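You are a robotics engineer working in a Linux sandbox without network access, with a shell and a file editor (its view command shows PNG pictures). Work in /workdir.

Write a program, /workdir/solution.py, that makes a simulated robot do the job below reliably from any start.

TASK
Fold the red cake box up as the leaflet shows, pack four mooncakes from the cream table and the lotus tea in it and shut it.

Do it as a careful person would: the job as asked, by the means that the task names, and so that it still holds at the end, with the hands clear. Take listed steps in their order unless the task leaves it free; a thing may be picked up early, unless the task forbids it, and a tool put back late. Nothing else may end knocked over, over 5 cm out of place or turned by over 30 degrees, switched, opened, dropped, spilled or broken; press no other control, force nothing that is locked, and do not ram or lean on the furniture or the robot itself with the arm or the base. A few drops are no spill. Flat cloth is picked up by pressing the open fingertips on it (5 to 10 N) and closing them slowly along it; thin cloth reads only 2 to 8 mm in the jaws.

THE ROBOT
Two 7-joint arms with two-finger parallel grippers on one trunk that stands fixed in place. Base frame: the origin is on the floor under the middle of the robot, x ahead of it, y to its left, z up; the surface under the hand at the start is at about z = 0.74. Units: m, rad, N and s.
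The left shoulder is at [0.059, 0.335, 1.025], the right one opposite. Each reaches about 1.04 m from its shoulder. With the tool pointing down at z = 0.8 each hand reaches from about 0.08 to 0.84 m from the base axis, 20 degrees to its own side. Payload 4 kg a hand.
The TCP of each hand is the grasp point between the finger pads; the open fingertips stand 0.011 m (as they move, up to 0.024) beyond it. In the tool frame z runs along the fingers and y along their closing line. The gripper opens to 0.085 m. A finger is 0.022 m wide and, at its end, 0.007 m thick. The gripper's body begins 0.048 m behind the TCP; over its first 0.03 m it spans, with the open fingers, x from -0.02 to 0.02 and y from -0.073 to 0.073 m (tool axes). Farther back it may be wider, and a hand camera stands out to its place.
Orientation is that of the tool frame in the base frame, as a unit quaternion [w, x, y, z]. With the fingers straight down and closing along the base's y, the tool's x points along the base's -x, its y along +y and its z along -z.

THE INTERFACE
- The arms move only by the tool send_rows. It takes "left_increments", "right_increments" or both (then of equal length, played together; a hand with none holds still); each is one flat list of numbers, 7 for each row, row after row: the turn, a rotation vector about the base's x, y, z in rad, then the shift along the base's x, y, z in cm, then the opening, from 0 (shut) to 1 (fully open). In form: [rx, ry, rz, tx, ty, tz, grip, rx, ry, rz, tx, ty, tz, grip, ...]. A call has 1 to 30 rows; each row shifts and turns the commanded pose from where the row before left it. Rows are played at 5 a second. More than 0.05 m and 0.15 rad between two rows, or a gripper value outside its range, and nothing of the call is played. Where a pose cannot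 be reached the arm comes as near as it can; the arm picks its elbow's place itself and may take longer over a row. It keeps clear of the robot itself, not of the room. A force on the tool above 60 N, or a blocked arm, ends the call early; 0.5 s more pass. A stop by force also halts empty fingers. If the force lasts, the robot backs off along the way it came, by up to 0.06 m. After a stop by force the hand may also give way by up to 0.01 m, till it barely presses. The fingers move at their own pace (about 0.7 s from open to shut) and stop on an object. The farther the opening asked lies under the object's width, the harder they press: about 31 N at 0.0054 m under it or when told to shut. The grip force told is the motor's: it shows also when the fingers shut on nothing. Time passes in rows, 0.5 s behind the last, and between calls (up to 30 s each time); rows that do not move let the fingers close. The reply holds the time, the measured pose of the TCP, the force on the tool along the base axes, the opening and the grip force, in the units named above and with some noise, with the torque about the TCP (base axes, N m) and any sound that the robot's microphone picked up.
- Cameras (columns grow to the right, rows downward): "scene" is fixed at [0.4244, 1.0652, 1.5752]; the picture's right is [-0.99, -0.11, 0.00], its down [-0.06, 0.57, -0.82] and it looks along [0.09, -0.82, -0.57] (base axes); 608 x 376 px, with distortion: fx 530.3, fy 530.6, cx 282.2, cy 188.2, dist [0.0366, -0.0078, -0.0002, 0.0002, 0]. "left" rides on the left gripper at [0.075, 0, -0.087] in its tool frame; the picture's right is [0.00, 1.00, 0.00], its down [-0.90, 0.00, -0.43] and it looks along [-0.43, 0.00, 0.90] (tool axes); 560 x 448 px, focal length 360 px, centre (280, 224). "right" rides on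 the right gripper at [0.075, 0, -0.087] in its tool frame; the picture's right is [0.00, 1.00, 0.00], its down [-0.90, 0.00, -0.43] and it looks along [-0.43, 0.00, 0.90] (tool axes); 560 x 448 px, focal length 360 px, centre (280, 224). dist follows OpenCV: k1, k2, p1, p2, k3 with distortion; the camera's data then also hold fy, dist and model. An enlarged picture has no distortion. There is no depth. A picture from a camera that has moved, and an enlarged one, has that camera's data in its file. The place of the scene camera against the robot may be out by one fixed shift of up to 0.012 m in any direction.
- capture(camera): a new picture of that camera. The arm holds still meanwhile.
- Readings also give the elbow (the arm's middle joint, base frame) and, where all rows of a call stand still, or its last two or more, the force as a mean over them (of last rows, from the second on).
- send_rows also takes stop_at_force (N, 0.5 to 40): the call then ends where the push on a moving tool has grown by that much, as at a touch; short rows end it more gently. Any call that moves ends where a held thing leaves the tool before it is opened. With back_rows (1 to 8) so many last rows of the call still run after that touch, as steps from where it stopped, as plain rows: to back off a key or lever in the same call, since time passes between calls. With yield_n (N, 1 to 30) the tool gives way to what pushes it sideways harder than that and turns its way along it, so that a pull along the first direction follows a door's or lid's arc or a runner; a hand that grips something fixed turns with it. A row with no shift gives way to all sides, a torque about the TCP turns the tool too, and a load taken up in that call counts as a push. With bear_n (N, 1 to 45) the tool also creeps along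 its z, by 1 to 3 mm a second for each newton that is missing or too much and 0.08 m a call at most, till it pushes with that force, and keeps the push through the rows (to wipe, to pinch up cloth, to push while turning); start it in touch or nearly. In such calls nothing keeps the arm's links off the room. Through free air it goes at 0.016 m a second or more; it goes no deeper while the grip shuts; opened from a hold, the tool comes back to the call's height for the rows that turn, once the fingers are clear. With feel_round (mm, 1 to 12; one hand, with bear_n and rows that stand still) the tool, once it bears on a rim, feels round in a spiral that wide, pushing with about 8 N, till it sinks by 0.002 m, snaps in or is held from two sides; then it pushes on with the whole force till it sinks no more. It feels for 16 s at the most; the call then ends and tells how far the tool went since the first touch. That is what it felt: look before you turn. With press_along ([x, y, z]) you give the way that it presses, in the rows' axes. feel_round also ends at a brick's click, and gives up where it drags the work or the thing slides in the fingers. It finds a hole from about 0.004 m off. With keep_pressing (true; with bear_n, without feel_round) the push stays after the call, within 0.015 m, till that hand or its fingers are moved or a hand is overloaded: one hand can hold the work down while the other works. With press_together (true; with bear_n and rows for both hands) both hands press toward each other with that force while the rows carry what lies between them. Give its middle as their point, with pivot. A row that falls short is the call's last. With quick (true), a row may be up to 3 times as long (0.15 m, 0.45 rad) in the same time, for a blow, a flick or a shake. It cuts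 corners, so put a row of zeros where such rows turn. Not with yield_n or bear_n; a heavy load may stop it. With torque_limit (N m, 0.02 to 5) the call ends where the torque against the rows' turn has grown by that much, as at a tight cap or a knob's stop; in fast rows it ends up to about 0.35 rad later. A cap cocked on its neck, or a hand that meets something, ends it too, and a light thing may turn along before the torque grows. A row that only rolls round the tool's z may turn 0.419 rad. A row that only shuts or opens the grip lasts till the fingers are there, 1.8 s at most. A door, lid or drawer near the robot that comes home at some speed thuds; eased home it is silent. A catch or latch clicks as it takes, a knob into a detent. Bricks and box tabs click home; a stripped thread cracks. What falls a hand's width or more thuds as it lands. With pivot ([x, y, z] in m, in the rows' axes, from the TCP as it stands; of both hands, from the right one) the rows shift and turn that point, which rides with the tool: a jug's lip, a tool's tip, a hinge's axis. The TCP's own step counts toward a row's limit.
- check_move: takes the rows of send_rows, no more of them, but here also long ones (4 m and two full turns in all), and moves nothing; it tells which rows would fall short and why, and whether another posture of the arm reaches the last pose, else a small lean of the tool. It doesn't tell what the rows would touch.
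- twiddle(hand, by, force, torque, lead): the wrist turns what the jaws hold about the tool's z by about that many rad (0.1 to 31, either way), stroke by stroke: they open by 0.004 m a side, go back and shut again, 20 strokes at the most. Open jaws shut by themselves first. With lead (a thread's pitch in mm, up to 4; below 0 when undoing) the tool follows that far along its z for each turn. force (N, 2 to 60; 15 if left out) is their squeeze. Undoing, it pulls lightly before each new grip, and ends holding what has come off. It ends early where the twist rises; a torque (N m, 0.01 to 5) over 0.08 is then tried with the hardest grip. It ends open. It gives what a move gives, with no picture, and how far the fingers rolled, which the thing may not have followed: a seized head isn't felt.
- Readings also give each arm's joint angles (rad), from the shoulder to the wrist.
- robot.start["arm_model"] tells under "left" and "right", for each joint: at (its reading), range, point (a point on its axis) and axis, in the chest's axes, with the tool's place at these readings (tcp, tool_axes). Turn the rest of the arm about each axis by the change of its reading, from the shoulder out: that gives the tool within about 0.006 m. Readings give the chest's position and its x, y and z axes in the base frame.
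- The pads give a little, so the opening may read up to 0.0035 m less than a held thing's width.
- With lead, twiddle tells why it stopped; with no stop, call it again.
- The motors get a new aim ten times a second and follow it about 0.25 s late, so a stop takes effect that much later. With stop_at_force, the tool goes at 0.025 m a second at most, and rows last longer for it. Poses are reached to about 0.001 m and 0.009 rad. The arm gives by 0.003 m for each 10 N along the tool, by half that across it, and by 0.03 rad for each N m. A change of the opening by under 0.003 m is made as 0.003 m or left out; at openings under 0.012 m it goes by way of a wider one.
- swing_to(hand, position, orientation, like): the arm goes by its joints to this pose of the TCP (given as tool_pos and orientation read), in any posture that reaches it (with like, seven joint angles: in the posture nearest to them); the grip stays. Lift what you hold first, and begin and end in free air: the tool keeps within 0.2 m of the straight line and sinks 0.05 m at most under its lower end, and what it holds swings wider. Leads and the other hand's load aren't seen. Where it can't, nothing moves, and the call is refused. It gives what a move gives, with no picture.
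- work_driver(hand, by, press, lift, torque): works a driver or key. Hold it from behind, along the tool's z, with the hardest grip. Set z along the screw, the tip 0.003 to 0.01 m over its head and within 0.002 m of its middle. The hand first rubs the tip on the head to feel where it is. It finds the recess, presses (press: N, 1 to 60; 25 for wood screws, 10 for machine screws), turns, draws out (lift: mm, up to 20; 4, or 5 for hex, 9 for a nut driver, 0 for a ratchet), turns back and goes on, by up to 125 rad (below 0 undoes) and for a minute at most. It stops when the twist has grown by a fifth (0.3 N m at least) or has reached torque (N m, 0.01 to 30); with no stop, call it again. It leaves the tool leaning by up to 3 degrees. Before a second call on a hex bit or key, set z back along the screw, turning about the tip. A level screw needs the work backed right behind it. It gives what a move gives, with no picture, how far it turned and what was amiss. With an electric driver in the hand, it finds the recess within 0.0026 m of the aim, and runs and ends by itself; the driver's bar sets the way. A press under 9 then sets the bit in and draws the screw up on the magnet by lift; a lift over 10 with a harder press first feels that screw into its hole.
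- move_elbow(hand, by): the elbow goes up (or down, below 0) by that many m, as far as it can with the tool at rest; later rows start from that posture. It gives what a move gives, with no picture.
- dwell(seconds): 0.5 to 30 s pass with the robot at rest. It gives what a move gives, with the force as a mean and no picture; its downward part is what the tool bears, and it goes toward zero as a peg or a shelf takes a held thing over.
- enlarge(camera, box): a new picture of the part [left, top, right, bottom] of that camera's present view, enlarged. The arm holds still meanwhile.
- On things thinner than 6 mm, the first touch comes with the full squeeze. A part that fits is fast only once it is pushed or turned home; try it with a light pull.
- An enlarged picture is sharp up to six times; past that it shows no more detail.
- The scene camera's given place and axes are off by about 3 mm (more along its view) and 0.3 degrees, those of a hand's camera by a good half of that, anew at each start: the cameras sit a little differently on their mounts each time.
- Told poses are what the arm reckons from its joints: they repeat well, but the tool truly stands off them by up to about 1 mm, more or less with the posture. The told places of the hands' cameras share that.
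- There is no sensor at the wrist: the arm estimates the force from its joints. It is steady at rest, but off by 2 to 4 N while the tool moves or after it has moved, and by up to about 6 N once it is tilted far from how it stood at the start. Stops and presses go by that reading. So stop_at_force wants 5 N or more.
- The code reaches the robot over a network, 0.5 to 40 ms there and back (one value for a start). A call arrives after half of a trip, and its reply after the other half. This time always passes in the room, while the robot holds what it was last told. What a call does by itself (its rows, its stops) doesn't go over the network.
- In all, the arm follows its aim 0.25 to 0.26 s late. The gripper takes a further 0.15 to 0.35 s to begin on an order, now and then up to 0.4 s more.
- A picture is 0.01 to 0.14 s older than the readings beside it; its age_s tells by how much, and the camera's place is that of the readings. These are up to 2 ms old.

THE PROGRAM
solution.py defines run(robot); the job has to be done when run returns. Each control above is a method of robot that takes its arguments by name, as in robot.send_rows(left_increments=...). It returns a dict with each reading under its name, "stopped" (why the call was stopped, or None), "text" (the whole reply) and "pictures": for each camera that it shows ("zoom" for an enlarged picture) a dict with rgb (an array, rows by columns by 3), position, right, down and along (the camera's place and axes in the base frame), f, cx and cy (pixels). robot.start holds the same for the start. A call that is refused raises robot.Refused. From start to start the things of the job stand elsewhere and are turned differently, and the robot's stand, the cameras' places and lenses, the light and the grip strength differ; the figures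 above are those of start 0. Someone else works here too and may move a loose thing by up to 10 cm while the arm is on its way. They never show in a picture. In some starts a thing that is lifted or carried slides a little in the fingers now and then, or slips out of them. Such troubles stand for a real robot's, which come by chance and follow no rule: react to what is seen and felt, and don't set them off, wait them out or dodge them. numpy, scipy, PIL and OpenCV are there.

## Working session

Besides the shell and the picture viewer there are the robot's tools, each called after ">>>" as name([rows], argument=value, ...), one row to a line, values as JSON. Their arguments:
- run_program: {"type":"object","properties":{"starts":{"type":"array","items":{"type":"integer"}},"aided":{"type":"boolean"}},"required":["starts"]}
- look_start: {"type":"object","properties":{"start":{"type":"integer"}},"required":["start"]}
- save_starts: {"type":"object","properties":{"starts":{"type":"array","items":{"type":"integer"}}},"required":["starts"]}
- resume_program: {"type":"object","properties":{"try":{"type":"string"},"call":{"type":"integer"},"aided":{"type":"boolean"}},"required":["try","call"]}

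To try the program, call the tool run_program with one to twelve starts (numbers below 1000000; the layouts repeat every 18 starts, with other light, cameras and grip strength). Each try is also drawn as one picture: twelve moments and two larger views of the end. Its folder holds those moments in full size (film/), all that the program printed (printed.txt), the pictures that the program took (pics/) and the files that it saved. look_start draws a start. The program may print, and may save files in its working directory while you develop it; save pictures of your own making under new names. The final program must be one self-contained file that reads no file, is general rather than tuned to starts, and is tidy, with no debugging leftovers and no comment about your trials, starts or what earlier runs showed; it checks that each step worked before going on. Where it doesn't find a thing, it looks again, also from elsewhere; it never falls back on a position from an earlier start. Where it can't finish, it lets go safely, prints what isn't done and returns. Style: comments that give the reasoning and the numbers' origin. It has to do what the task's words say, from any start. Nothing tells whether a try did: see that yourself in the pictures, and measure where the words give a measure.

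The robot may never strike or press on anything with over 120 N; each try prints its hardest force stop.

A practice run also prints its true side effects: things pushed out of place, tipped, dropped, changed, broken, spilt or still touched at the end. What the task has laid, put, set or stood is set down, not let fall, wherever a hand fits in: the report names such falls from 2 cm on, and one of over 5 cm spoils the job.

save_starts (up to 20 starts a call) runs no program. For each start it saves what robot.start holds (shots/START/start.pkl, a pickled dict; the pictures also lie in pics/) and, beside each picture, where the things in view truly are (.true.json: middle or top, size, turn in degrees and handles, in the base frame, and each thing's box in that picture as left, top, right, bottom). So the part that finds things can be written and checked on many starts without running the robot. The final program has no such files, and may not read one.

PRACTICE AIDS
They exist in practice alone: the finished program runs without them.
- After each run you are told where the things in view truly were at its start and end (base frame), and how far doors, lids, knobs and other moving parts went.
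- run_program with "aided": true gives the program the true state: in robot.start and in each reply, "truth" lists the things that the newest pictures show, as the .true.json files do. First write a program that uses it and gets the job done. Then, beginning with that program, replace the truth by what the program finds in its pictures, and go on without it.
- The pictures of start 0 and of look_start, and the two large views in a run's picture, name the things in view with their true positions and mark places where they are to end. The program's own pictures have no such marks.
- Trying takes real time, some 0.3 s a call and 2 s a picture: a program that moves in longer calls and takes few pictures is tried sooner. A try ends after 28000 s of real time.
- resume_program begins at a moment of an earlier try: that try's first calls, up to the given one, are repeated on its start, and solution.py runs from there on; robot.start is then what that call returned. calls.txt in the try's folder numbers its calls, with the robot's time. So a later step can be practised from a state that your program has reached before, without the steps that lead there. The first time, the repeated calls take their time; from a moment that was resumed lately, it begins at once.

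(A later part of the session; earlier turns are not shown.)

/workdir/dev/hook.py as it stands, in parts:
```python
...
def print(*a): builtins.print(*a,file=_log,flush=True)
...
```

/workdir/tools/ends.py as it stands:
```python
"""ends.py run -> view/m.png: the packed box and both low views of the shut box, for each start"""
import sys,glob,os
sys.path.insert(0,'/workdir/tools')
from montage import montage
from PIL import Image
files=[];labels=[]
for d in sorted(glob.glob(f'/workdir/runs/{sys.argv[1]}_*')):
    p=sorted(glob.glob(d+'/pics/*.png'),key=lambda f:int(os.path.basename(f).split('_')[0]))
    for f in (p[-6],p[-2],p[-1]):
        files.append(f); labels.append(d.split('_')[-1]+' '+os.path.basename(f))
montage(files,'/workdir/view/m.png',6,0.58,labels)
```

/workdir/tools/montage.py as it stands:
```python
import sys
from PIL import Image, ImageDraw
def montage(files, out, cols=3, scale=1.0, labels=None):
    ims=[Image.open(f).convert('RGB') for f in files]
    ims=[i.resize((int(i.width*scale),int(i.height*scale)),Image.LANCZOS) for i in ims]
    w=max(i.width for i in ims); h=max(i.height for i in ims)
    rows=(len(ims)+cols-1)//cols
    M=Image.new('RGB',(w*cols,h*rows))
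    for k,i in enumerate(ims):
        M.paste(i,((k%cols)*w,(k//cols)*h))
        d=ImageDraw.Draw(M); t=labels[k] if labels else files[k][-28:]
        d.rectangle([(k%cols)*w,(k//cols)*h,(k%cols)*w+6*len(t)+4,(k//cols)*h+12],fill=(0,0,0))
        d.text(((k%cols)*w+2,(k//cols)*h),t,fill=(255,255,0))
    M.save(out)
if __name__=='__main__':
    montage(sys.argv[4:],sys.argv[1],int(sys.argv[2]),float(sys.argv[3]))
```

>>> run_program(starts=[721,722,723,726,727,729,732,734,724,733,735,737], aided=false)

```text
start 721: the program ran to its end; ended at 697 s after 383 calls; force stops 0; side effects: none; picture: runs/097_start721/film.png
truly, at the start (base frame, m): red cake box middle [0.528, 0.014, 0.741], turned 149.0 degrees; mooncake middle [0.499, 0.341, 0.753], turned -63.0 degrees; red cake box inside top [0.528, 0.013, 0.743], turned 149.0 degrees; mooncake middle [0.562, -0.398, 0.753], turned -17.0 degrees; mooncake middle [0.403, 0.312, 0.753], turned -74.0 degrees; mooncake middle [0.728, -0.349, 0.753], turned 50.0 degrees; lotus tea middle [0.668, -0.224, 0.754], turned 149.0 degrees; red cake box right front ear middle [0.474, 0.178, 0.741], turned to -0.0 degrees (shut 90.0, open 0.0); red cake box wall top middle [0.599, 0.133, 0.741], turned to -0.0 degrees (shut 90.0, open 0.0); red cake box inner wall middle [0.613, 0.156, 0.741], turned to -0.0 degrees (shut 90.0, open 0.0); red cake box front wall middle [0.585, 0.109, 0.741], turned to -0.0 degrees (shut 90.0, open 0.0); red cake box left lid wing middle [0.52, -0.236, 0.741], turned to 0.0 degrees (shut 90.0, open 0.0); red cake box right side middle [0.416, 0.081, 0.741], turned to 0.0 degrees (shut 90.0, open 0.0); red cake box lid middle [0.418, -0.172, 0.741], turned to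 0.0 degrees (shut 90.0, open 0.0); red cake box left back ear middle [0.584, -0.147, 0.741], turned to 0.0 degrees (shut 90.0, open 0.0); red cake box lid flap middle [0.366, -0.258, 0.741], turned to 0.0 degrees (shut 90.0, open 0.0)
truly, at the end (base frame, m): red cake box middle [0.516, 0.085, 0.741], turned 176.0 degrees; red cake box inside top [0.516, 0.084, 0.743], turned 176.0 degrees; red cake box wall top middle [0.521, 0.169, 0.79], turned to 89.9 degrees (shut 90.0, open 0.0); red cake box lid middle [0.515, 0.08, 0.786], turned to 92.3 degrees (shut 90.0, open 0.0); red cake box inner wall middle [0.521, 0.165, 0.766], turned to 89.3 degrees (shut 90.0, open 0.0); red cake box front wall middle [0.522, 0.172, 0.766], turned to 89.4 degrees (shut 90.0, open 0.0); red cake box right lid wing middle [0.414, 0.09, 0.767], turned to 89.7 degrees (shut 90.0, open 0.0); red cake box left side middle [0.622, 0.078, 0.766], turned to 89.4 degrees (shut 90.0, open 0.0); red cake box right side middle [0.409, 0.093, 0.766], turned to 89.4 degrees (shut 90.0, open 0.0); red cake box back wall middle [0.51, -0.001, 0.766], turned to 90.0 degrees (shut 90.0, open 0.0); box leaflet middle [0.854, 0.065, 0.873], turned -79.0 degrees
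truly, parts that move: red cake box right front ear turns from 90 (shut) to 0 (open) degrees: -0 at the start, -19.9 to 151.1 on the way, 89.6 at the end; red cake box wall top turns from 90 (shut) to 0 (open) degrees: -0 at the start, -0.3 to 90.2 on the way, 89.9 at the end; red cake box inner wall turns from 90 (shut) to 0 (open) degrees: -0 at the start, -0.1 to 115.5 on the way, 89.3 at the end; red cake box front wall turns from 90 (shut) to 0 (open) degrees: -0 at the start, -0 to 94 on the way, 89.4 at the end; red cake box left lid wing turns from 90 (shut) to 0 (open) degrees: 0 at the start, 0 to 158.9 on the way, 92.1 at the end; red cake box right side turns from 90 (shut) to 0 (open) degrees: 0 at the start, 0 to 143.3 on the way, 89.4 at the end; red cake box lid turns from 90 (shut) to 0 (open) degrees: 0 at the start, -14.8 to 92.3 on the way, 92.3 at the end; red cake box left back ear turns from 90 (shut) to 0 (open) degrees: 0 at the start, -16.8 to 160.5 on the way, 89.6 at the end
The box is folded, packed and shut.

start 722: the program ran to its end; ended at 703 s after 381 calls; force stops 0; side effects: none; picture: runs/097_start722/film.png
truly, at the start (base frame, m): red cake box middle [0.515, 0.061, 0.741], turned 158.0 degrees; mooncake middle [0.475, -0.367, 0.753], turned -21.0 degrees; red cake box inside top [0.515, 0.059, 0.743], turned 158.0 degrees; mooncake middle [0.594, -0.32, 0.753], turned -9.0 degrees; mooncake middle [0.529, 0.374, 0.753], turned -43.0 degrees; mooncake middle [0.381, 0.288, 0.753], turned -111.0 degrees; lotus tea middle [0.763, -0.411, 0.754], turned 40.0 degrees; red cake box front wall middle [0.557, 0.164, 0.741], turned to -0.0 degrees (shut 90.0, open 0.0); red cake box wall top middle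 [0.568, 0.189, 0.741], turned to -0.0 degrees (shut 90.0, open 0.0); red cake box inner wall middle [0.578, 0.214, 0.741], turned to -0.0 degrees (shut 90.0, open 0.0); red cake box right front ear middle [0.437, 0.215, 0.741], turned to -0.0 degrees (shut 90.0, open 0.0); red cake box right side middle [0.394, 0.111, 0.741], turned to 0.0 degrees (shut 90.0, open 0.0); red cake box lid flap middle [0.394, -0.232, 0.741], turned to 0.0 degrees (shut 90.0, open 0.0); red cake box left lid wing middle [0.543, -0.188, 0.741], turned to 0.0 degrees (shut 90.0, open 0.0); red cake box lid middle [0.433, -0.139, 0.741], turned to 0.0 degrees (shut 90.0, open 0.0); red cake box left front ear middle [0.679, 0.115, 0.741], turned to -0.0 degrees (shut 90.0, open 0.0)
truly, at the end (base frame, m): red cake box middle [0.516, 0.082, 0.741], turned 178.0 degrees; red cake box wall top middle [0.519, 0.166, 0.79], turned to 86.4 degrees (shut 90.0, open 0.0); red cake box lid middle [0.516, 0.077, 0.787], turned to 92.4 degrees (shut 90.0, open 0.0); red cake box inner wall middle [0.519, 0.162, 0.766], turned to 92.7 degrees (shut 90.0, open 0.0); red cake box front wall middle [0.519, 0.169, 0.766], turned to 89.4 degrees (shut 90.0, open 0.0); red cake box right lid wing middle [0.415, 0.082, 0.768], turned to 90.4 degrees (shut 90.0, open 0.0); red cake box left side middle [0.623, 0.079, 0.766], turned to 89.4 degrees (shut 90.0, open 0.0); red cake box right side middle [0.41, 0.085, 0.766], turned to 89.4 degrees (shut 90.0, open 0.0); red cake box back wall middle [0.514, -0.004, 0.766], turned to 89.6 degrees (shut 90.0, open 0.0); box leaflet middle [0.813, -0.029, 0.873], turned -92.0 degrees
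truly, parts that move: red cake box front wall turns from 90 (shut) to 0 (open) degrees: -0 at the start, -0 to 94.7 on the way, 89.4 at the end; red cake box wall top turns from 90 (shut) to 0 (open) degrees: -0 at the start, -0.2 to 86.7 on the way, 86.4 at the end; red cake box inner wall turns from 90 (shut) to 0 (open) degrees: -0 at the start, -0.1 to 120.6 on the way, 92.7 at the end; red cake box right front ear turns from 90 (shut) to 0 (open) degrees: -0 at the start, -17.5 to 151.6 on the way, 89.6 at the end; red cake box right side turns from 90 (shut) to 0 (open) degrees: 0 at the start, 0 to 142.4 on the way, 89.4 at the end; red cake box lid flap turns from 90 (shut) to 0 (open) degrees: 0 at the start, -3.3 to 115.3 on the way, 87.7 at the end; red cake box left lid wing turns from 90 (shut) to 0 (open) degrees: 0 at the start, 0 to 160.9 on the way, 93.5 at the end; red cake box lid turns from 90 (shut) to 0 (open) degrees: 0 at the start, -14.6 to 92.4 on the way, 92.4 at the end
The box is folded, packed and shut.

start 723: the program ran to its end; ended at 745 s after 409 calls; force stops 0; side effects: none; picture: runs/097_start723/film.png
truly, at the start (base frame, m): red cake box middle [0.489, 0.015, 0.741], turned -159.0 degrees; mooncake middle [0.617, -0.411, 0.753], turned -147.0 degrees; red cake box inside top [0.49, 0.014, 0.743], turned -159.0 degrees; mooncake middle [0.58, 0.302, 0.753], turned -53.0 degrees; mooncake middle [0.46, 0.339, 0.753], turned -90.0 degrees; mooncake middle [0.477, -0.378, 0.753], turned -11.0 degrees; lotus tea middle [0.75, -0.257, 0.754], turned 103.0 degrees; red cake box left front ear middle [0.572, 0.166, 0.741], turned to -0.0 degrees (shut 90.0, open 0.0); red cake box wall top middle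 [0.441, 0.145, 0.741], turned to -0.0 degrees (shut 90.0, open 0.0); red cake box inner wall middle [0.431, 0.17, 0.741], turned to -0.0 degrees (shut 90.0, open 0.0); red cake box front wall middle [0.45, 0.119, 0.741], turned to -0.0 degrees (shut 90.0, open 0.0); red cake box left side middle [0.612, 0.061, 0.741], turned to 0.0 degrees (shut 90.0, open 0.0); red cake box right front ear middle [0.328, 0.075, 0.741], turned to -0.0 degrees (shut 90.0, open 0.0); red cake box right lid wing middle [0.453, -0.232, 0.741], turned to 0.0 degrees (shut 90.0, open 0.0); red cake box right side middle [0.367, -0.03, 0.741], turned to 0.0 degrees (shut 90.0, open 0.0); red cake box lid middle [0.565, -0.187, 0.741], turned to 0.0 degrees (shut 90.0, open 0.0)
truly, at the end (base frame, m): red cake box middle [0.51, 0.047, 0.741], turned -178.0 degrees; red cake box wall top middle [0.507, 0.13, 0.79], turned to 85.5 degrees (shut 90.0, open 0.0); red cake box lid middle [0.51, 0.041, 0.787], turned to 92.8 degrees (shut 90.0, open 0.0); red cake box inner wall middle [0.507, 0.126, 0.766], turned to 93.6 degrees (shut 90.0, open 0.0); red cake box front wall middle [0.507, 0.133, 0.766], turned to 89.4 degrees (shut 90.0, open 0.0); red cake box right lid wing middle [0.408, 0.04, 0.768], turned to 88.7 degrees (shut 90.0, open 0.0); red cake box right side middle [0.403, 0.043, 0.766], turned to 89.4 degrees (shut 90.0, open 0.0); red cake box left side middle [0.617, 0.05, 0.766], turned to 89.4 degrees (shut 90.0, open 0.0); red cake box back wall middle [0.513, -0.04, 0.766], turned to 89.2 degrees (shut 90.0, open 0.0); box leaflet middle [0.851, 0.062, 0.873], turned -83.0 degrees
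truly, parts that move: red cake box left front ear turns from 90 (shut) to 0 (open) degrees: -0 at the start, -15.9 to 150.3 on the way, 89.6 at the end; red cake box wall top turns from 90 (shut) to 0 (open) degrees: -0 at the start, -0.2 to 85.7 on the way, 85.5 at the end; red cake box inner wall turns from 90 (shut) to 0 (open) degrees: -0 at the start, -0.2 to 115.3 on the way, 93.6 at the end; red cake box front wall turns from 90 (shut) to 0 (open) degrees: -0 at the start, -0 to 93.8 on the way, 89.4 at the end; red cake box left side turns from 90 (shut) to 0 (open) degrees: 0 at the start, 0 to 141.8 on the way, 89.4 at the end; red cake box right front ear turns from 90 (shut) to 0 (open) degrees: -0 at the start, -21 to 157.4 on the way, 89.6 at the end; red cake box right lid wing turns from 90 (shut) to 0 (open) degrees: 0 at the start, 0 to 158.2 on the way, 88.7 at the end; red cake box right side turns from 90 (shut) to 0 (open) degrees: 0 at the start, 0 to 143.7 on the way, 89.4 at the end
The box is folded, packed and shut.

start 726: the program ran to its end; ended at 699 s after 382 calls; force stops 0; side effects: none; picture: runs/097_start726/film.png
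truly, at the start (base frame, m): red cake box middle [0.602, 0.075, 0.741], turned 173.0 degrees; mooncake middle [0.511, -0.37, 0.753], turned -48.0 degrees; red cake box inside top [0.602, 0.073, 0.743], turned 173.0 degrees; mooncake middle [0.568, 0.366, 0.753], turned -28.0 degrees; mooncake middle [0.84, -0.42, 0.753], turned 141.0 degrees; mooncake middle [0.452, 0.355, 0.753], turned -72.0 degrees; lotus tea middle [0.77, -0.123, 0.754], turned -41.0 degrees; red cake box right front ear middle [0.487, 0.203, 0.741], turned to -0.0 degrees (shut 90.0, open 0.0); red cake box front wall middle [0.616, 0.185, 0.741], turned to -0.0 degrees (shut 90.0, open 0.0); red cake box right side middle [0.472, 0.092, 0.741], turned to 0.0 degrees (shut 90.0, open 0.0); red cake box wall top middle [0.619, 0.212, 0.741], turned to -0.0 degrees (shut 90.0, open 0.0); red cake box inner wall middle [0.623, 0.239, 0.741], turned to -0.0 degrees (shut 90.0, open 0.0); red cake box lid flap middle [0.561, -0.24, 0.741], turned to 0.0 degrees (shut 90.0, open 0.0); red cake box right lid wing middle [0.454, -0.127, 0.741], turned to 0.0 degrees (shut 90.0, open 0.0); red cake box lid middle [0.574, -0.14, 0.741], turned to 0.0 degrees (shut 90.0, open 0.0); red cake box right back ear middle [0.458, -0.018, 0.741], turned to 0.0 degrees (shut 90.0, open 0.0)
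truly, at the end (base frame, m): red cake box middle [0.559, 0.049, 0.741], turned -179.0 degrees; red cake box inside top [0.559, 0.048, 0.743], turned -179.0 degrees; red cake box wall top middle [0.559, 0.133, 0.79], turned to 88.2 degrees (shut 90.0, open 0.0); red cake box lid middle [0.559, 0.043, 0.786], turned to 93.6 degrees (shut 90.0, open 0.0); red cake box front wall middle [0.559, 0.136, 0.766], turned to 89.4 degrees (shut 90.0, open 0.0); red cake box right lid wing middle [0.457, 0.045, 0.767], turned to 89.7 degrees (shut 90.0, open 0.0); red cake box left side middle [0.666, 0.05, 0.766], turned to 89.5 degrees (shut 90.0, open 0.0); red cake box right side middle [0.453, 0.048, 0.766], turned to 89.5 degrees (shut 90.0, open 0.0); red cake box back wall middle [0.56, -0.038, 0.766], turned to 88.7 degrees (shut 90.0, open 0.0)
truly, parts that move: red cake box right front ear turns from 90 (shut) to 0 (open) degrees: -0 at the start, -19.9 to 154.9 on the way, 89.6 at the end; red cake box front wall turns from 90 (shut) to 0 (open) degrees: -0 at the start, -0 to 93.3 on the way, 89.4 at the end; red cake box right side turns from 90 (shut) to 0 (open) degrees: 0 at the start, 0 to 143.3 on the way, 89.5 at the end; red cake box wall top turns from 90 (shut) to 0 (open) degrees: -0 at the start, -0.2 to 88.4 on the way, 88.2 at the end; red cake box inner wall turns from 90 (shut) to 0 (open) degrees: -0 at the start, -0 to 114.7 on the way, 90.9 at the end; red cake box lid flap turns from 90 (shut) to 0 (open) degrees: 0 at the start, -4.3 to 115.7 on the way, 86.3 at the end; red cake box right lid wing turns from 90 (shut) to 0 (open) degrees: 0 at the start, 0 to 162.3 on the way, 89.7 at the end; red cake box lid turns from 90 (shut) to 0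 (open) degrees: 0 at the start, -6.6 to 93.6 on the way, 93.6 at the end
The box is folded, packed and shut.

start 727: the program ran to its end; ended at 701 s after 390 calls; force stops 0; side effects: none; picture: runs/097_start727/film.png
truly, at the start (base frame, m): red cake box middle [0.641, 0.13, 0.741], turned 166.0 degrees; mooncake middle [0.576, 0.423, 0.753], turned -102.0 degrees; red cake box inside top [0.641, 0.129, 0.743], turned 166.0 degrees; mooncake middle [0.79, -0.306, 0.753], turned -158.0 degrees; mooncake middle [0.719, 0.397, 0.753], turned -74.0 degrees; mooncake middle [0.614, -0.274, 0.753], turned -67.0 degrees; lotus tea middle [0.804, -0.154, 0.754], turned 165.0 degrees; red cake box lid flap middle [0.566, -0.178, 0.741], turned to 0.0 degrees (shut 90.0, open 0.0); red cake box right side middle [0.514, 0.161, 0.741], turned to 0.0 degrees (shut 90.0, open 0.0); red cake box right front ear middle [0.541, 0.271, 0.741], turned to -0.0 degrees (shut 90.0, open 0.0); red cake box lid middle [0.59, -0.08, 0.741], turned to 0.0 degrees (shut 90.0, open 0.0); red cake box right lid wing middle [0.472, -0.054, 0.741], turned to 0.0 degrees (shut 90.0, open 0.0); red cake box right back ear middle [0.488, 0.054, 0.741], turned to 0.0 degrees (shut 90.0, open 0.0); red cake box front wall middle [0.668, 0.238, 0.741], turned to -0.0 degrees (shut 90.0, open 0.0); red cake box left lid wing middle [0.706, -0.112, 0.741], turned to 0.0 degrees (shut 90.0, open 0.0); red cake box wall top middle [0.674, 0.264, 0.741], turned to -0.0 degrees (shut 90.0, open 0.0)
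truly, at the end (base frame, m): red cake box wall top middle [0.624, 0.237, 0.79], turned to 90.2 degrees (shut 90.0, open 0.0); red cake box lid middle [0.62, 0.149, 0.786], turned to 92.4 degrees (shut 90.0, open 0.0); red cake box front wall middle [0.624, 0.241, 0.766], turned to 89.4 degrees (shut 90.0, open 0.0); red cake box inner wall middle [0.624, 0.234, 0.766], turned to 89.0 degrees (shut 90.0, open 0.0); red cake box right side middle [0.514, 0.159, 0.766], turned to 89.4 degrees (shut 90.0, open 0.0); red cake box left side middle [0.727, 0.149, 0.766], turned to 89.4 degrees (shut 90.0, open 0.0); red cake box back wall middle [0.616, 0.067, 0.766], turned to 90.0 degrees (shut 90.0, open 0.0); box leaflet middle [0.98, 0.121, 0.873], turned -83.0 degrees
truly, parts that move: red cake box lid flap turns from 90 (shut) to 0 (open) degrees: 0 at the start, -11.9 to 120.7 on the way, 87.8 at the end; red cake box right side turns from 90 (shut) to 0 (open) degrees: 0 at the start, 0 to 139.9 on the way, 89.4 at the end; red cake box right front ear turns from 90 (shut) to 0 (open) degrees: -0 at the start, -11.2 to 152.4 on the way, 89.6 at the end; red cake box lid turns from 90 (shut) to 0 (open) degrees: 0 at the start, -16 to 92.4 on the way, 92.4 at the end; red cake box right lid wing turns from 90 (shut) to 0 (open) degrees: 0 at the start, 0 to 158.3 on the way, 88.7 at the end; red cake box right back ear turns from 90 (shut) to 0 (open) degrees: 0 at the start, -11.2 to 159.6 on the way, 89.6 at the end; red cake box front wall turns from 90 (shut) to 0 (open) degrees: -0 at the start, -0 to 94.2 on the way, 89.4 at the end; red cake box left lid wing turns from 90 (shut) to 0 (open) degrees: 0 at the start, 0 to 163.8 on the way, 94.9 at the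 end
The box is folded, packed and shut.

start 729: the program ran to its end; ended at 725 s after 403 calls; force stops 0; side effects: none; picture: runs/097_start729/film.png
truly, at the start (base frame, m): red cake box middle [0.546, 0.074, 0.741], turned 157.0 degrees; mooncake middle [0.883, -0.294, 0.753], turned -122.0 degrees; red cake box inside top [0.545, 0.072, 0.743], turned 157.0 degrees; mooncake middle [0.652, 0.337, 0.753], turned -37.0 degrees; mooncake middle [0.418, 0.347, 0.753], turned -81.0 degrees; mooncake middle [0.5, -0.329, 0.753], turned -58.0 degrees; lotus tea middle [0.725, -0.081, 0.754], turned 155.0 degrees; red cake box right front ear middle [0.469, 0.228, 0.741], turned to -0.0 degrees (shut 90.0, open 0.0); red cake box front wall middle [0.589, 0.176, 0.741], turned to -0.0 degrees (shut 90.0, open 0.0); red cake box wall top middle [0.599, 0.201, 0.741], turned to -0.0 degrees (shut 90.0, open 0.0); red cake box right side middle [0.425, 0.124, 0.741], turned to 0.0 degrees (shut 90.0, open 0.0); red cake box inner wall middle [0.61, 0.226, 0.741], turned to -0.0 degrees (shut 90.0, open 0.0); red cake box left lid wing middle [0.571, -0.176, 0.741], turned to 0.0 degrees (shut 90.0, open 0.0); red cake box lid middle [0.461, -0.126, 0.741], turned to 0.0 degrees (shut 90.0, open 0.0); red cake box lid flap middle [0.422, -0.219, 0.741], turned to 0.0 degrees (shut 90.0, open 0.0); red cake box right back ear middle [0.382, 0.023, 0.741], turned to 0.0 degrees (shut 90.0, open 0.0)
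truly, at the end (base frame, m): red cake box middle [0.554, 0.091, 0.741], turned -180.0 degrees; red cake box wall top middle [0.553, 0.174, 0.789], turned to 93.6 degrees (shut 90.0, open 0.0); red cake box lid middle [0.554, 0.084, 0.786], turned to 94.8 degrees (shut 90.0, open 0.0); red cake box front wall middle [0.553, 0.177, 0.766], turned to 89.4 degrees (shut 90.0, open 0.0); red cake box right lid wing middle [0.452, 0.085, 0.767], turned to 90.1 degrees (shut 90.0, open 0.0); red cake box left side middle [0.66, 0.091, 0.766], turned to 89.7 degrees (shut 90.0, open 0.0); red cake box right side middle [0.447, 0.09, 0.766], turned to 89.7 degrees (shut 90.0, open 0.0); red cake box back wall middle [0.554, 0.003, 0.766], turned to 87.5 degrees (shut 90.0, open 0.0); box leaflet middle [0.91, 0.11, 0.873], turned -92.0 degrees
truly, parts that move: red cake box right front ear turns from 90 (shut) to 0 (open) degrees: -0 at the start, -19.3 to 150.1 on the way, 89.6 at the end; red cake box front wall turns from 90 (shut) to 0 (open) degrees: -0 at the start, -0 to 94 on the way, 89.4 at the end; red cake box wall top turns from 90 (shut) to 0 (open) degrees: -0 at the start, -0.4 to 96.4 on the way, 93.6 at the end; red cake box right side turns from 90 (shut) to 0 (open) degrees: 0 at the start, 0 to 143.1 on the way, 89.7 at the end; red cake box inner wall turns from 90 (shut) to 0 (open) degrees: -0 at the start, -0.3 to 109.3 on the way, 85.5 at the end; red cake box left lid wing turns from 90 (shut) to 0 (open) degrees: 0 at the start, 0 to 159 on the way, 92.2 at the end; red cake box lid turns from 90 (shut) to 0 (open) degrees: 0 at the start, -5.4 to 94.8 on the way, 94.8 at the end; red cake box lid flap turns from 90 (shut) to 0 (open) degrees: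 0 at the start, -3.7 to 123.1 on the way, 84.9 at the end
The box is folded, packed and shut.

start 732: the program ran to its end; ended at 770 s after 425 calls; force stops 0; side effects: none; picture: runs/097_start732/film.png
truly, at the start (base frame, m): red cake box middle [0.616, 0.074, 0.741], turned -169.0 degrees; mooncake middle [0.595, -0.334, 0.753], turned -174.0 degrees; red cake box inside top [0.616, 0.073, 0.743], turned -169.0 degrees; mooncake middle [0.479, 0.355, 0.753], turned -94.0 degrees; mooncake middle [0.483, -0.37, 0.753], turned -13.0 degrees; mooncake middle [0.397, 0.365, 0.753], turned -112.0 degrees; lotus tea middle [0.682, -0.356, 0.754], turned 97.0 degrees; red cake box right front ear middle [0.467, 0.161, 0.741], turned to -0.0 degrees (shut 90.0, open 0.0); red cake box wall top middle [0.59, 0.21, 0.741], turned to -0.0 degrees (shut 90.0, open 0.0); red cake box front wall middle [0.595, 0.183, 0.741], turned to -0.0 degrees (shut 90.0, open 0.0); red cake box inner wall middle [0.585, 0.237, 0.741], turned to -0.0 degrees (shut 90.0, open 0.0); red cake box right lid wing middle [0.538, -0.163, 0.741], turned to 0.0 degrees (shut 90.0, open 0.0); red cake box right side middle [0.488, 0.05, 0.741], turned to 0.0 degrees (shut 90.0, open 0.0); red cake box right back ear middle [0.508, -0.058, 0.741], turned to 0.0 degrees (shut 90.0, open 0.0); red cake box lid flap middle [0.675, -0.237, 0.741], turned to 0.0 degrees (shut 90.0, open 0.0); red cake box left front ear middle [0.723, 0.209, 0.741], turned to -0.0 degrees (shut 90.0, open 0.0)
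truly, at the end (base frame, m): red cake box middle [0.52, 0.058, 0.741], turned -178.0 degrees; red cake box wall top middle [0.518, 0.142, 0.789], turned to 91.7 degrees (shut 90.0, open 0.0); red cake box lid middle [0.52, 0.053, 0.786], turned to 92.4 degrees (shut 90.0, open 0.0); red cake box front wall middle [0.518, 0.145, 0.766], turned to 89.4 degrees (shut 90.0, open 0.0); red cake box inner wall middle [0.518, 0.138, 0.766], turned to 87.4 degrees (shut 90.0, open 0.0); red cake box right lid wing middle [0.418, 0.053, 0.767], turned to 88.8 degrees (shut 90.0, open 0.0); red cake box right side middle [0.414, 0.055, 0.766], turned to 89.4 degrees (shut 90.0, open 0.0); red cake box left side middle [0.627, 0.061, 0.766], turned to 89.4 degrees (shut 90.0, open 0.0); red cake box back wall middle [0.523, -0.028, 0.766], turned to 89.9 degrees (shut 90.0, open 0.0)
truly, parts that move: red cake box right front ear turns from 90 (shut) to 0 (open) degrees: -0 at the start, -21.3 to 153 on the way, 89.6 at the end; red cake box wall top turns from 90 (shut) to 0 (open) degrees: -0 at the start, -0.3 to 97.9 on the way, 91.7 at the end; red cake box front wall turns from 90 (shut) to 0 (open) degrees: -0 at the start, -0 to 92.9 on the way, 89.4 at the end; red cake box inner wall turns from 90 (shut) to 0 (open) degrees: -0 at the start, -0.3 to 109.6 on the way, 87.4 at the end; red cake box right lid wing turns from 90 (shut) to 0 (open) degrees: 0 at the start, 0 to 156.9 on the way, 88.8 at the end; red cake box right side turns from 90 (shut) to 0 (open) degrees: 0 at the start, 0 to 143.8 on the way, 89.4 at the end; red cake box right back ear turns from 90 (shut) to 0 (open) degrees: 0 at the start, -21.3 to 155.8 on the way, 89.6 at the end; red cake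 box lid flap turns from 90 (shut) to 0 (open) degrees: 0 at the start, -2.5 to 116.2 on the way, 87.7 at the end
The box is folded, packed and shut.

start 734: the program ran to its end; ended at 713 s after 382 calls; force stops 0; side effects: none; picture: runs/097_start734/film.png
truly, at the start (base frame, m): red cake box middle [0.541, 0.159, 0.741], turned 167.0 degrees; mooncake middle [0.698, -0.118, 0.753], turned 32.0 degrees; red cake box inside top [0.541, 0.157, 0.743], turned 167.0 degrees; mooncake middle [0.577, 0.444, 0.753], turned -72.0 degrees; mooncake middle [0.597, -0.328, 0.753], turned 79.0 degrees; mooncake middle [0.454, 0.453, 0.753], turned -128.0 degrees; lotus tea middle [0.813, -0.245, 0.754], turned 85.0 degrees; red cake box right front ear middle [0.438, 0.297, 0.741], turned to -0.0 degrees (shut 90.0, open 0.0); red cake box front wall middle [0.565, 0.267, 0.741], turned to -0.0 degrees (shut 90.0, open 0.0); red cake box right side middle [0.414, 0.187, 0.741], turned to 0.0 degrees (shut 90.0, open 0.0); red cake box wall top middle [0.571, 0.294, 0.741], turned to -0.0 degrees (shut 90.0, open 0.0); red cake box inner wall middle [0.577, 0.32, 0.741], turned to -0.0 degrees (shut 90.0, open 0.0); red cake box lid middle [0.494, -0.052, 0.741], turned to 0.0 degrees (shut 90.0, open 0.0); red cake box lid flap middle [0.472, -0.151, 0.741], turned to 0.0 degrees (shut 90.0, open 0.0); red cake box right lid wing middle [0.375, -0.029, 0.741], turned to 0.0 degrees (shut 90.0, open 0.0); red cake box right back ear middle [0.39, 0.08, 0.741], turned to 0.0 degrees (shut 90.0, open 0.0)
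truly, at the end (base frame, m): red cake box middle [0.513, 0.08, 0.741], turned 178.0 degrees; red cake box wall top middle [0.515, 0.163, 0.789], turned to 93.7 degrees (shut 90.0, open 0.0); red cake box lid middle [0.513, 0.073, 0.786], turned to 94.7 degrees (shut 90.0, open 0.0); red cake box front wall middle [0.515, 0.166, 0.766], turned to 89.4 degrees (shut 90.0, open 0.0); red cake box lid flap middle [0.515, 0.155, 0.763], turned to 84.9 degrees (shut 90.0, open 0.0); red cake box right lid wing middle [0.411, 0.078, 0.768], turned to 89.4 degrees (shut 90.0, open 0.0); red cake box left side middle [0.619, 0.077, 0.766], turned to 89.7 degrees (shut 90.0, open 0.0); red cake box right side middle [0.406, 0.083, 0.766], turned to 89.7 degrees (shut 90.0, open 0.0); red cake box back wall middle [0.51, -0.008, 0.766], turned to 87.5 degrees (shut 90.0, open 0.0); box leaflet middle [0.874, 0.136, 0.873], turned -98.0 degrees
truly, parts that move: red cake box right front ear turns from 90 (shut) to 0 (open) degrees: -0 at the start, -16.6 to 150.5 on the way, 89.6 at the end; red cake box front wall turns from 90 (shut) to 0 (open) degrees: -0 at the start, -0 to 93.2 on the way, 89.4 at the end; red cake box right side turns from 90 (shut) to 0 (open) degrees: 0 at the start, 0 to 142.1 on the way, 89.7 at the end; red cake box wall top turns from 90 (shut) to 0 (open) degrees: -0 at the start, -0.1 to 97.5 on the way, 93.7 at the end; red cake box inner wall turns from 90 (shut) to 0 (open) degrees: -0 at the start, -0 to 109.6 on the way, 85.4 at the end; red cake box lid turns from 90 (shut) to 0 (open) degrees: 0 at the start, -15.1 to 94.7 on the way, 94.7 at the end; red cake box lid flap turns from 90 (shut) to 0 (open) degrees: 0 at the start, -3.8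 to 116.9 on the way, 84.9 at the end; red cake box right lid wing turns from 90 (shut) to 0 (open) degrees: 0 at the start, 0 to 159.1 on the way, 89.4 at the end
The box is folded, packed and shut.

start 724: the program ran to its end; ended at 799 s after 420 calls; force stops 0; side effects: none; picture: runs/097_start724/film.png
truly, at the start (base frame, m): red cake box middle [0.594, 0.08, 0.741], turned 148.0 degrees; mooncake middle [0.439, 0.343, 0.753], turned -73.0 degrees; red cake box inside top [0.594, 0.079, 0.743], turned 148.0 degrees; mooncake middle [0.855, -0.206, 0.753], turned -147.0 degrees; mooncake middle [0.713, -0.195, 0.753], turned 132.0 degrees; mooncake middle [0.71, 0.326, 0.753], turned -102.0 degrees; lotus tea middle [0.822, -0.33, 0.754], turned 105.0 degrees; red cake box right front ear middle [0.545, 0.245, 0.741], turned to -0.0 degrees (shut 90.0, open 0.0); red cake box right side middle [0.484, 0.15, 0.741], turned to 0.0 degrees (shut 90.0, open 0.0); red cake box front wall middle [0.654, 0.174, 0.741], turned to -0.0 degrees (shut 90.0, open 0.0); red cake box wall top middle [0.669, 0.197, 0.741], turned to -0.0 degrees (shut 90.0, open 0.0); red cake box right back ear middle [0.425, 0.057, 0.741], turned to 0.0 degrees (shut 90.0, open 0.0); red cake box inner wall middle [0.683, 0.22, 0.741], turned to -0.0 degrees (shut 90.0, open 0.0); red cake box back wall middle [0.535, -0.013, 0.741], turned to -0.0 degrees (shut 90.0, open 0.0); red cake box right lid wing middle [0.375, -0.04, 0.741], turned to 0.0 degrees (shut 90.0, open 0.0); red cake box left front ear middle [0.765, 0.105, 0.741], turned to -0.0 degrees (shut 90.0, open 0.0)
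truly, at the end (base frame, m): red cake box middle [0.569, 0.127, 0.741], turned 178.0 degrees; red cake box wall top middle [0.573, 0.211, 0.789], turned to 91.3 degrees (shut 90.0, open 0.0); red cake box lid middle [0.569, 0.122, 0.786], turned to 93.0 degrees (shut 90.0, open 0.0); red cake box front wall middle [0.573, 0.214, 0.766], turned to 89.4 degrees (shut 90.0, open 0.0); red cake box inner wall middle [0.572, 0.207, 0.766], turned to 87.9 degrees (shut 90.0, open 0.0); red cake box right lid wing middle [0.467, 0.128, 0.767], turned to 89.3 degrees (shut 90.0, open 0.0); red cake box right side middle [0.463, 0.132, 0.766], turned to 89.5 degrees (shut 90.0, open 0.0); red cake box left side middle [0.676, 0.123, 0.766], turned to 89.5 degrees (shut 90.0, open 0.0); red cake box back wall middle [0.566, 0.041, 0.766], turned to 89.4 degrees (shut 90.0, open 0.0); box leaflet middle [0.918, 0.072, 0.873], turned -78.0 degrees
truly, parts that move: red cake box right front ear turns from 90 (shut) to 0 (open) degrees: -0 at the start, -19.9 to 151.7 on the way, 89.6 at the end; red cake box right side turns from 90 (shut) to 0 (open) degrees: 0 at the start, 0 to 143.3 on the way, 89.5 at the end; red cake box front wall turns from 90 (shut) to 0 (open) degrees: -0 at the start, -0 to 93 on the way, 89.4 at the end; red cake box wall top turns from 90 (shut) to 0 (open) degrees: -0 at the start, -0.1 to 97 on the way, 91.3 at the end; red cake box right back ear turns from 90 (shut) to 0 (open) degrees: 0 at the start, -19.9 to 158.4 on the way, 89.5 at the end; red cake box inner wall turns from 90 (shut) to 0 (open) degrees: -0 at the start, -0 to 109 on the way, 87.9 at the end; red cake box back wall turns from 90 (shut) to 0 (open) degrees: -0 at the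 start, -1.6 to 90.6 on the way, 89.4 at the end; red cake box right lid wing turns from 90 (shut) to 0 (open) degrees: 0 at the start, 0 to 158.3 on the way, 89.3 at the end
The box is folded, packed and shut.

start 733: the program ran to its end; ended at 700 s after 386 calls; force stops 0; side effects: none; picture: runs/097_start733/film.png
truly, at the start (base frame, m): red cake box middle [0.607, 0.079, 0.742], turned 164.0 degrees; mooncake middle [0.615, -0.311, 0.753], turned -144.0 degrees; red cake box inside top [0.607, 0.077, 0.743], turned 164.0 degrees; mooncake middle [0.417, 0.453, 0.753], turned -113.0 degrees; mooncake middle [0.676, 0.351, 0.753], turned -33.0 degrees; mooncake middle [0.823, -0.209, 0.753], turned -19.0 degrees; lotus tea middle [0.741, -0.153, 0.754], turned 124.0 degrees; red cake box lid middle [0.546, -0.129, 0.741], turned to 0.0 degrees (shut 90.0, open 0.0); red cake box lid flap middle [0.518, -0.226, 0.741], turned to 0.0 degrees (shut 90.0, open 0.0); red cake box right lid wing middle [0.43, -0.098, 0.742], turned to 0.0 degrees (shut 90.0, open 0.0); red cake box left lid wing middle [0.661, -0.166, 0.741], turned to 0.0 degrees (shut 90.0, open 0.0); red cake box back wall middle [0.576, -0.027, 0.742], turned to -0.0 degrees (shut 90.0, open 0.0); red cake box right front ear middle [0.514, 0.224, 0.742], turned to -0.0 degrees (shut 90.0, open 0.0); red cake box right back ear middle [0.451, 0.01, 0.742], turned to 0.0 degrees (shut 90.0, open 0.0); red cake box left back ear middle [0.701, -0.064, 0.742], turned to 0.0 degrees (shut 90.0, open 0.0); red cake box right side middle [0.482, 0.116, 0.742], turned to -0.0 degrees (shut 90.0, open 0.0)
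truly, at the end (base frame, m): red cake box middle [0.514, 0.071, 0.741], turned 178.0 degrees; red cake box wall top middle [0.517, 0.154, 0.789], turned to 93.8 degrees (shut 90.0, open 0.0); red cake box lid middle [0.513, 0.064, 0.786], turned to 94.8 degrees (shut 90.0, open 0.0); red cake box front wall middle [0.517, 0.157, 0.766], turned to 89.4 degrees (shut 90.0, open 0.0); red cake box right lid wing middle [0.412, 0.07, 0.767], turned to 90.4 degrees (shut 90.0, open 0.0); red cake box left side middle [0.62, 0.066, 0.766], turned to 89.8 degrees (shut 90.0, open 0.0); red cake box right side middle [0.407, 0.075, 0.766], turned to 89.8 degrees (shut 90.0, open 0.0); red cake box back wall middle [0.51, -0.017, 0.766], turned to 87.5 degrees (shut 90.0, open 0.0); box leaflet middle [0.882, 0.142, 0.873], turned -93.0 degrees
truly, parts that move: red cake box lid turns from 90 (shut) to 0 (open) degrees: 0 at the start, -6.6 to 94.8 on the way, 94.8 at the end; red cake box lid flap turns from 90 (shut) to 0 (open) degrees: 0 at the start, -4.5 to 114.7 on the way, 84.9 at the end; red cake box right lid wing turns from 90 (shut) to 0 (open) degrees: 0 at the start, 0 to 160 on the way, 90.4 at the end; red cake box left lid wing turns from 90 (shut) to 0 (open) degrees: 0 at the start, 0 to 158.7 on the way, 91.9 at the end; red cake box back wall turns from 90 (shut) to 0 (open) degrees: -0 at the start, -1.7 to 90.6 on the way, 87.5 at the end; red cake box right front ear turns from 90 (shut) to 0 (open) degrees: -0 at the start, -18.8 to 152.5 on the way, 89.6 at the end; red cake box right back ear turns from 90 (shut) to 0 (open) degrees: 0 at the start, -18.8 to 154.5 on the way, 89.4 at the end; red cake box left back ear turns from 90 (shut)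 to 0 (open) degrees: 0 at the start, -20.8 to 156.3 on the way, 89.4 at the end
The box is folded, packed and shut.

start 735: the program ran to its end; ended at 708 s after 396 calls; force stops 0; side effects: none; picture: runs/097_start735/film.png
truly, at the start (base frame, m): red cake box middle [0.485, 0.026, 0.741], turned 167.0 degrees; mooncake middle [0.574, -0.369, 0.753], turned -9.0 degrees; red cake box inside top [0.484, 0.024, 0.743], turned 167.0 degrees; mooncake middle [0.485, 0.33, 0.753], turned -94.0 degrees; mooncake middle [0.62, 0.336, 0.753], turned -96.0 degrees; mooncake middle [0.406, -0.37, 0.753], turned -49.0 degrees; lotus tea middle [0.694, -0.192, 0.754], turned 121.0 degrees; red cake box inner wall middle [0.522, 0.186, 0.741], turned to -0.0 degrees (shut 90.0, open 0.0); red cake box wall top middle [0.516, 0.16, 0.741], turned to -0.0 degrees (shut 90.0, open 0.0); red cake box front wall middle [0.51, 0.133, 0.741], turned to -0.0 degrees (shut 90.0, open 0.0); red cake box left front ear middle [0.637, 0.105, 0.741], turned to -0.0 degrees (shut 90.0, open 0.0); red cake box lid flap middle [0.412, -0.283, 0.741], turned to 0.0 degrees (shut 90.0, open 0.0); red cake box left lid wing middle [0.552, -0.216, 0.741], turned to 0.0 degrees (shut 90.0, open 0.0); red cake box lid middle [0.435, -0.185, 0.741], turned to 0.0 degrees (shut 90.0, open 0.0); red cake box right front ear middle [0.383, 0.165, 0.741], turned to -0.0 degrees (shut 90.0, open 0.0); red cake box back wall middle [0.459, -0.082, 0.741], turned to -0.0 degrees (shut 90.0, open 0.0)
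truly, at the end (base frame, m): red cake box middle [0.503, 0.014, 0.741], turned 179.0 degrees; red cake box wall top middle [0.505, 0.097, 0.789], turned to 91.0 degrees (shut 90.0, open 0.0); red cake box lid middle [0.503, 0.008, 0.786], turned to 93.4 degrees (shut 90.0, open 0.0); red cake box front wall middle [0.505, 0.1, 0.766], turned to 89.4 degrees (shut 90.0, open 0.0); red cake box inner wall middle [0.505, 0.093, 0.766], turned to 88.1 degrees (shut 90.0, open 0.0); red cake box right lid wing middle [0.401, 0.012, 0.767], turned to 90.0 degrees (shut 90.0, open 0.0); red cake box left side middle [0.61, 0.011, 0.766], turned to 89.5 degrees (shut 90.0, open 0.0); red cake box right side middle [0.396, 0.016, 0.766], turned to 89.5 degrees (shut 90.0, open 0.0); red cake box back wall middle [0.501, -0.073, 0.766], turned to 88.9 degrees (shut 90.0, open 0.0)
truly, parts that move: red cake box inner wall turns from 90 (shut) to 0 (open) degrees: -0 at the start, -0 to 113.6 on the way, 88.1 at the end; red cake box wall top turns from 90 (shut) to 0 (open) degrees: -0 at the start, -0.1 to 91.3 on the way, 91 at the end; red cake box front wall turns from 90 (shut) to 0 (open) degrees: -0 at the start, -0 to 93.8 on the way, 89.4 at the end; red cake box left front ear turns from 90 (shut) to 0 (open) degrees: -0 at the start, -19.8 to 153 on the way, 89.6 at the end; red cake box lid flap turns from 90 (shut) to 0 (open) degrees: 0 at the start, -4.4 to 114.8 on the way, 86.6 at the end; red cake box left lid wing turns from 90 (shut) to 0 (open) degrees: 0 at the start, 0 to 159.1 on the way, 92.2 at the end; red cake box lid turns from 90 (shut) to 0 (open) degrees: 0 at the start, -13.1 to 93.4 on the way, 93.4 at the end; red cake box right front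 ear turns from 90 (shut) to 0 (open) degrees: -0 at the start, -18.1 to 151.3 on the way, 89.6 at the end
The box is folded, packed and shut.

start 737: the program ran to its end; ended at 751 s after 416 calls; force stops 0; side effects: none; picture: runs/097_start737/film.png
truly, at the start (base frame, m): red cake box middle [0.56, 0.101, 0.741], turned 178.0 degrees; mooncake middle [0.732, 0.393, 0.753], turned -93.0 degrees; red cake box inside top [0.56, 0.099, 0.743], turned 178.0 degrees; mooncake middle [0.628, -0.399, 0.753], turned -175.0 degrees; mooncake middle [0.783, -0.306, 0.753], turned 62.0 degrees; mooncake middle [0.44, 0.322, 0.753], turned -67.0 degrees; lotus tea middle [0.77, -0.187, 0.754], turned 34.0 degrees; red cake box lid flap middle [0.55, -0.216, 0.741], turned to 0.0 degrees (shut 90.0, open 0.0); red cake box front wall middle [0.564, 0.212, 0.741], turned to -0.0 degrees (shut 90.0, open 0.0); red cake box lid middle [0.554, -0.115, 0.741], turned to 0.0 degrees (shut 90.0, open 0.0); red cake box right front ear middle [0.434, 0.218, 0.741], turned to -0.0 degrees (shut 90.0, open 0.0); red cake box wall top middle [0.565, 0.239, 0.741], turned to -0.0 degrees (shut 90.0, open 0.0); red cake box inner wall middle [0.566, 0.266, 0.741], turned to -0.0 degrees (shut 90.0, open 0.0); red cake box right lid wing middle [0.433, -0.114, 0.741], turned to 0.0 degrees (shut 90.0, open 0.0); red cake box right side middle [0.43, 0.105, 0.741], turned to 0.0 degrees (shut 90.0, open 0.0); red cake box left lid wing middle [0.674, -0.122, 0.741], turned to 0.0 degrees (shut 90.0, open 0.0)
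truly, at the end (base frame, m): red cake box middle [0.551, 0.046, 0.741], turned 179.0 degrees; red cake box wall top middle [0.552, 0.13, 0.789], turned to 93.8 degrees (shut 90.0, open 0.0); red cake box lid middle [0.551, 0.039, 0.786], turned to 94.8 degrees (shut 90.0, open 0.0); red cake box front wall middle [0.552, 0.133, 0.766], turned to 89.4 degrees (shut 90.0, open 0.0); red cake box right lid wing middle [0.449, 0.043, 0.767], turned to 90.1 degrees (shut 90.0, open 0.0); red cake box left side middle [0.657, 0.045, 0.766], turned to 89.7 degrees (shut 90.0, open 0.0); red cake box right side middle [0.444, 0.047, 0.766], turned to 89.7 degrees (shut 90.0, open 0.0); red cake box back wall middle [0.55, -0.041, 0.766], turned to 87.5 degrees (shut 90.0, open 0.0)
truly, parts that move: red cake box lid flap turns from 90 (shut) to 0 (open) degrees: 0 at the start, -3.5 to 118.6 on the way, 84.9 at the end; red cake box front wall turns from 90 (shut) to 0 (open) degrees: -0 at the start, -0 to 93.3 on the way, 89.4 at the end; red cake box lid turns from 90 (shut) to 0 (open) degrees: 0 at the start, -9.4 to 94.8 on the way, 94.8 at the end; red cake box right front ear turns from 90 (shut) to 0 (open) degrees: -0 at the start, -20.1 to 150.9 on the way, 89.6 at the end; red cake box wall top turns from 90 (shut) to 0 (open) degrees: -0 at the start, -0.3 to 97 on the way, 93.8 at the end; red cake box inner wall turns from 90 (shut) to 0 (open) degrees: -0 at the start, -0.3 to 109.2 on the way, 85.3 at the end; red cake box right lid wing turns from 90 (shut) to 0 (open) degrees: 0 at the start, 0 to 159.4 on the way, 90.1 at the end; red cake box right side turns from 90 (shut) to 0 (open) degrees: 0 at the start, 0 to 143.3 on the way, 89.7 at the end
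The box is folded, packed and shut.
```

```bash
cd /workdir; python3 tools/ends.py 097; md5sum solution.py dev/final_f.py runs/097_start721/solution.py; python3 - <<'E'
import glob,os
for d in sorted(glob.glob('runs/097_*')):
    p=sorted(glob.glob(d+'/pics/*.png'),key=lambda f:int(os.path.basename(f).split('_')[0]))
    print(d[-3:],len(p),' '.join(os.path.basename(f)[:5].replace('_','') for f in p[3:]))
E
```

```text
202af92a21ace512c2b562ee148c4906  solution.py
202af92a21ace512c2b562ee148c4906  dev/final_f.py
202af92a21ace512c2b562ee148c4906  runs/097_start721/solution.py
721 58 002l 003r 005l 006r 009l 010r 025l 026r 053l 054r 082l 083r 104l 105r 129l 130r 169l 170r 189l 190r 227l 228r 250l 251r 273l 274r 290l 291r 303l 304r 307r 309r 324l 325r 328r 330r 344l 345r 348l 350l 364l 365r 368l 370l 379l 384l 385r 390r 392r 405l 406r 424l 425r 427l 428r
722 58 002l 003r 005l 006r 009l 010r 024l 025r 052l 053r 080l 081r 102l 103r 126l 127r 168l 169r 188l 189r 224l 225r 248l 249r 272l 273r 287l 288r 301l 302r 305r 307r 323l 324r 327r 329r 343l 344r 347l 349l 363l 364r 367l 369l 378l 383l 384r 387r 390r 404l 405r 423l 424r 426l 427r
723 60 002l 003r 005l 006r 009l 010r 024l 025r 053l 054r 085l 086r 110l 111r 132l 133r 156l 157r 195l 196r 216l 217r 253l 254r 276l 277r 298l 299r 316l 317r 330l 331r 334r 336r 346r 351l 352r 356r 358r 373l 374r 378l 380l 393l 394r 397l 399l 413l 414r 417r 419r 433l 434r 453l 454r 456l 457r
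724 61 004l 005r 007l 008r 011l 012r 026l 027r 054l 055r 079l 080r 107l 108r 129l 130r 154l 155r 192l 193r 212l 213r 250l 251r 273l 274r 295l 296r 317l 318r 332l 333r 346l 347r 350r 352r 366l 367r 370r 372r 385l 386r 389l 391l 405l 406r 409l 411l 425l 426r 429r 431r 444l 445r 463l 464r 466l 467r
726 57 002l 003r 005l 006r 009l 010r 024l 025r 052l 053r 080l 081r 103l 104r 128l 129r 168l 169r 188l 189r 227l 228r 251l 252r 274l 275r 290l 291r 303l 304r 307r 309r 325l 326r 329r 331r 346l 347r 350l 352l 365l 366r 370l 372l 385l 386r 389r 391r 405l 406r 424l 425r 427l 428r
727 57 002l 003r 005l 006r 009l 010r 024l 025r 054l 055r 082l 083r 105l 106r 131l 132r 171l 172r 191l 192r 232l 233r 255l 256r 275l 276r 292l 293r 307l 308r 311r 313r 328l 329r 332r 334r 348l 349r 353l 355l 373l 374r 379l 381l 394l 395r 398r 400r 414l 415r 433l 434r 436l 437r
729 60 002l 003r 005l 006r 009l 010r 024l 025r 039l 040r 066l 067r 094l 095r 117l 118r 144l 145r 181l 182r 202l 203r 241l 242r 263l 264r 283l 284r 300l 301r 315l 316r 319r 321r 335l 336r 340r 342r 361l 362r 366l 368l 381l 382r 385l 387l 402l 407l 408r 411r 413r 428l 429r 447l 448r 450l 451r
732 63 002l 003r 005l 006r 009l 010r 027l 028r 056l 057r 084l 085r 113l 114r 135l 136r 161l 162r 197l 198r 218l 219r 258l 259r 280l 281r 301l 302r 317l 318r 333l 334r 347l 348r 351r 353r 364r 369l 370r 373r 375r 389l 390r 393l 395l 409l 410r 415l 417l 426l 431l 432r 435r 437r 451l 452r 470l 471r 473l 474r
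733 57 002l 003r 005l 006r 009l 010r 028l 029r 058l 059r 087l 088r 110l 111r 135l 136r 172l 173r 192l 193r 230l 231r 253l 254r 276l 277r 291l 292r 305l 306r 309r 311r 325l 326r 329r 331r 350l 351r 354l 356l 370l 371r 374l 376l 389l 390r 393r 396r 409l 410r 428l 429r 431l 432r
734 58 004l 005r 007l 008r 011l 012r 028l 029r 055l 056r 083l 084r 107l 108r 132l 133r 171l 172r 190l 191r 228l 229r 252l 253r 273l 274r 289l 290r 303l 304r 308r 310r 325l 326r 330r 332r 341r 347l 348r 351l 353l 366l 367r 371l 373l 386l 387r 390r 392r 406l 407r 425l 426r 428l 429r
735 58 002l 003r 005l 006r 009l 010r 025l 026r 053l 054r 081l 082r 104l 105r 131l 132r 171l 172r 191l 192r 229l 230r 252l 253r 276l 277r 292l 293r 306l 307r 310r 312r 333l 334r 338r 340r 360l 361r 364l 366l 375l 380l 381r 384l 387l 400l 401r 404r 406r 420l 421r 439l 440r 442l 443r
737 60 002l 003r 005l 006r 009l 010r 026l 027r 054l 055r 082l 083r 105l 106r 130l 131r 183l 184r 198l 199r 217l 218r 256l 257r 279l 280r 303l 304r 320l 321r 334l 335r 338r 340r 355l 356r 360r 362r 376l 377r 380l 382l 391l 397l 398r 401l 403l 421l 422r 426r 428r 441l 442r 460l 461r 463l 464r
```

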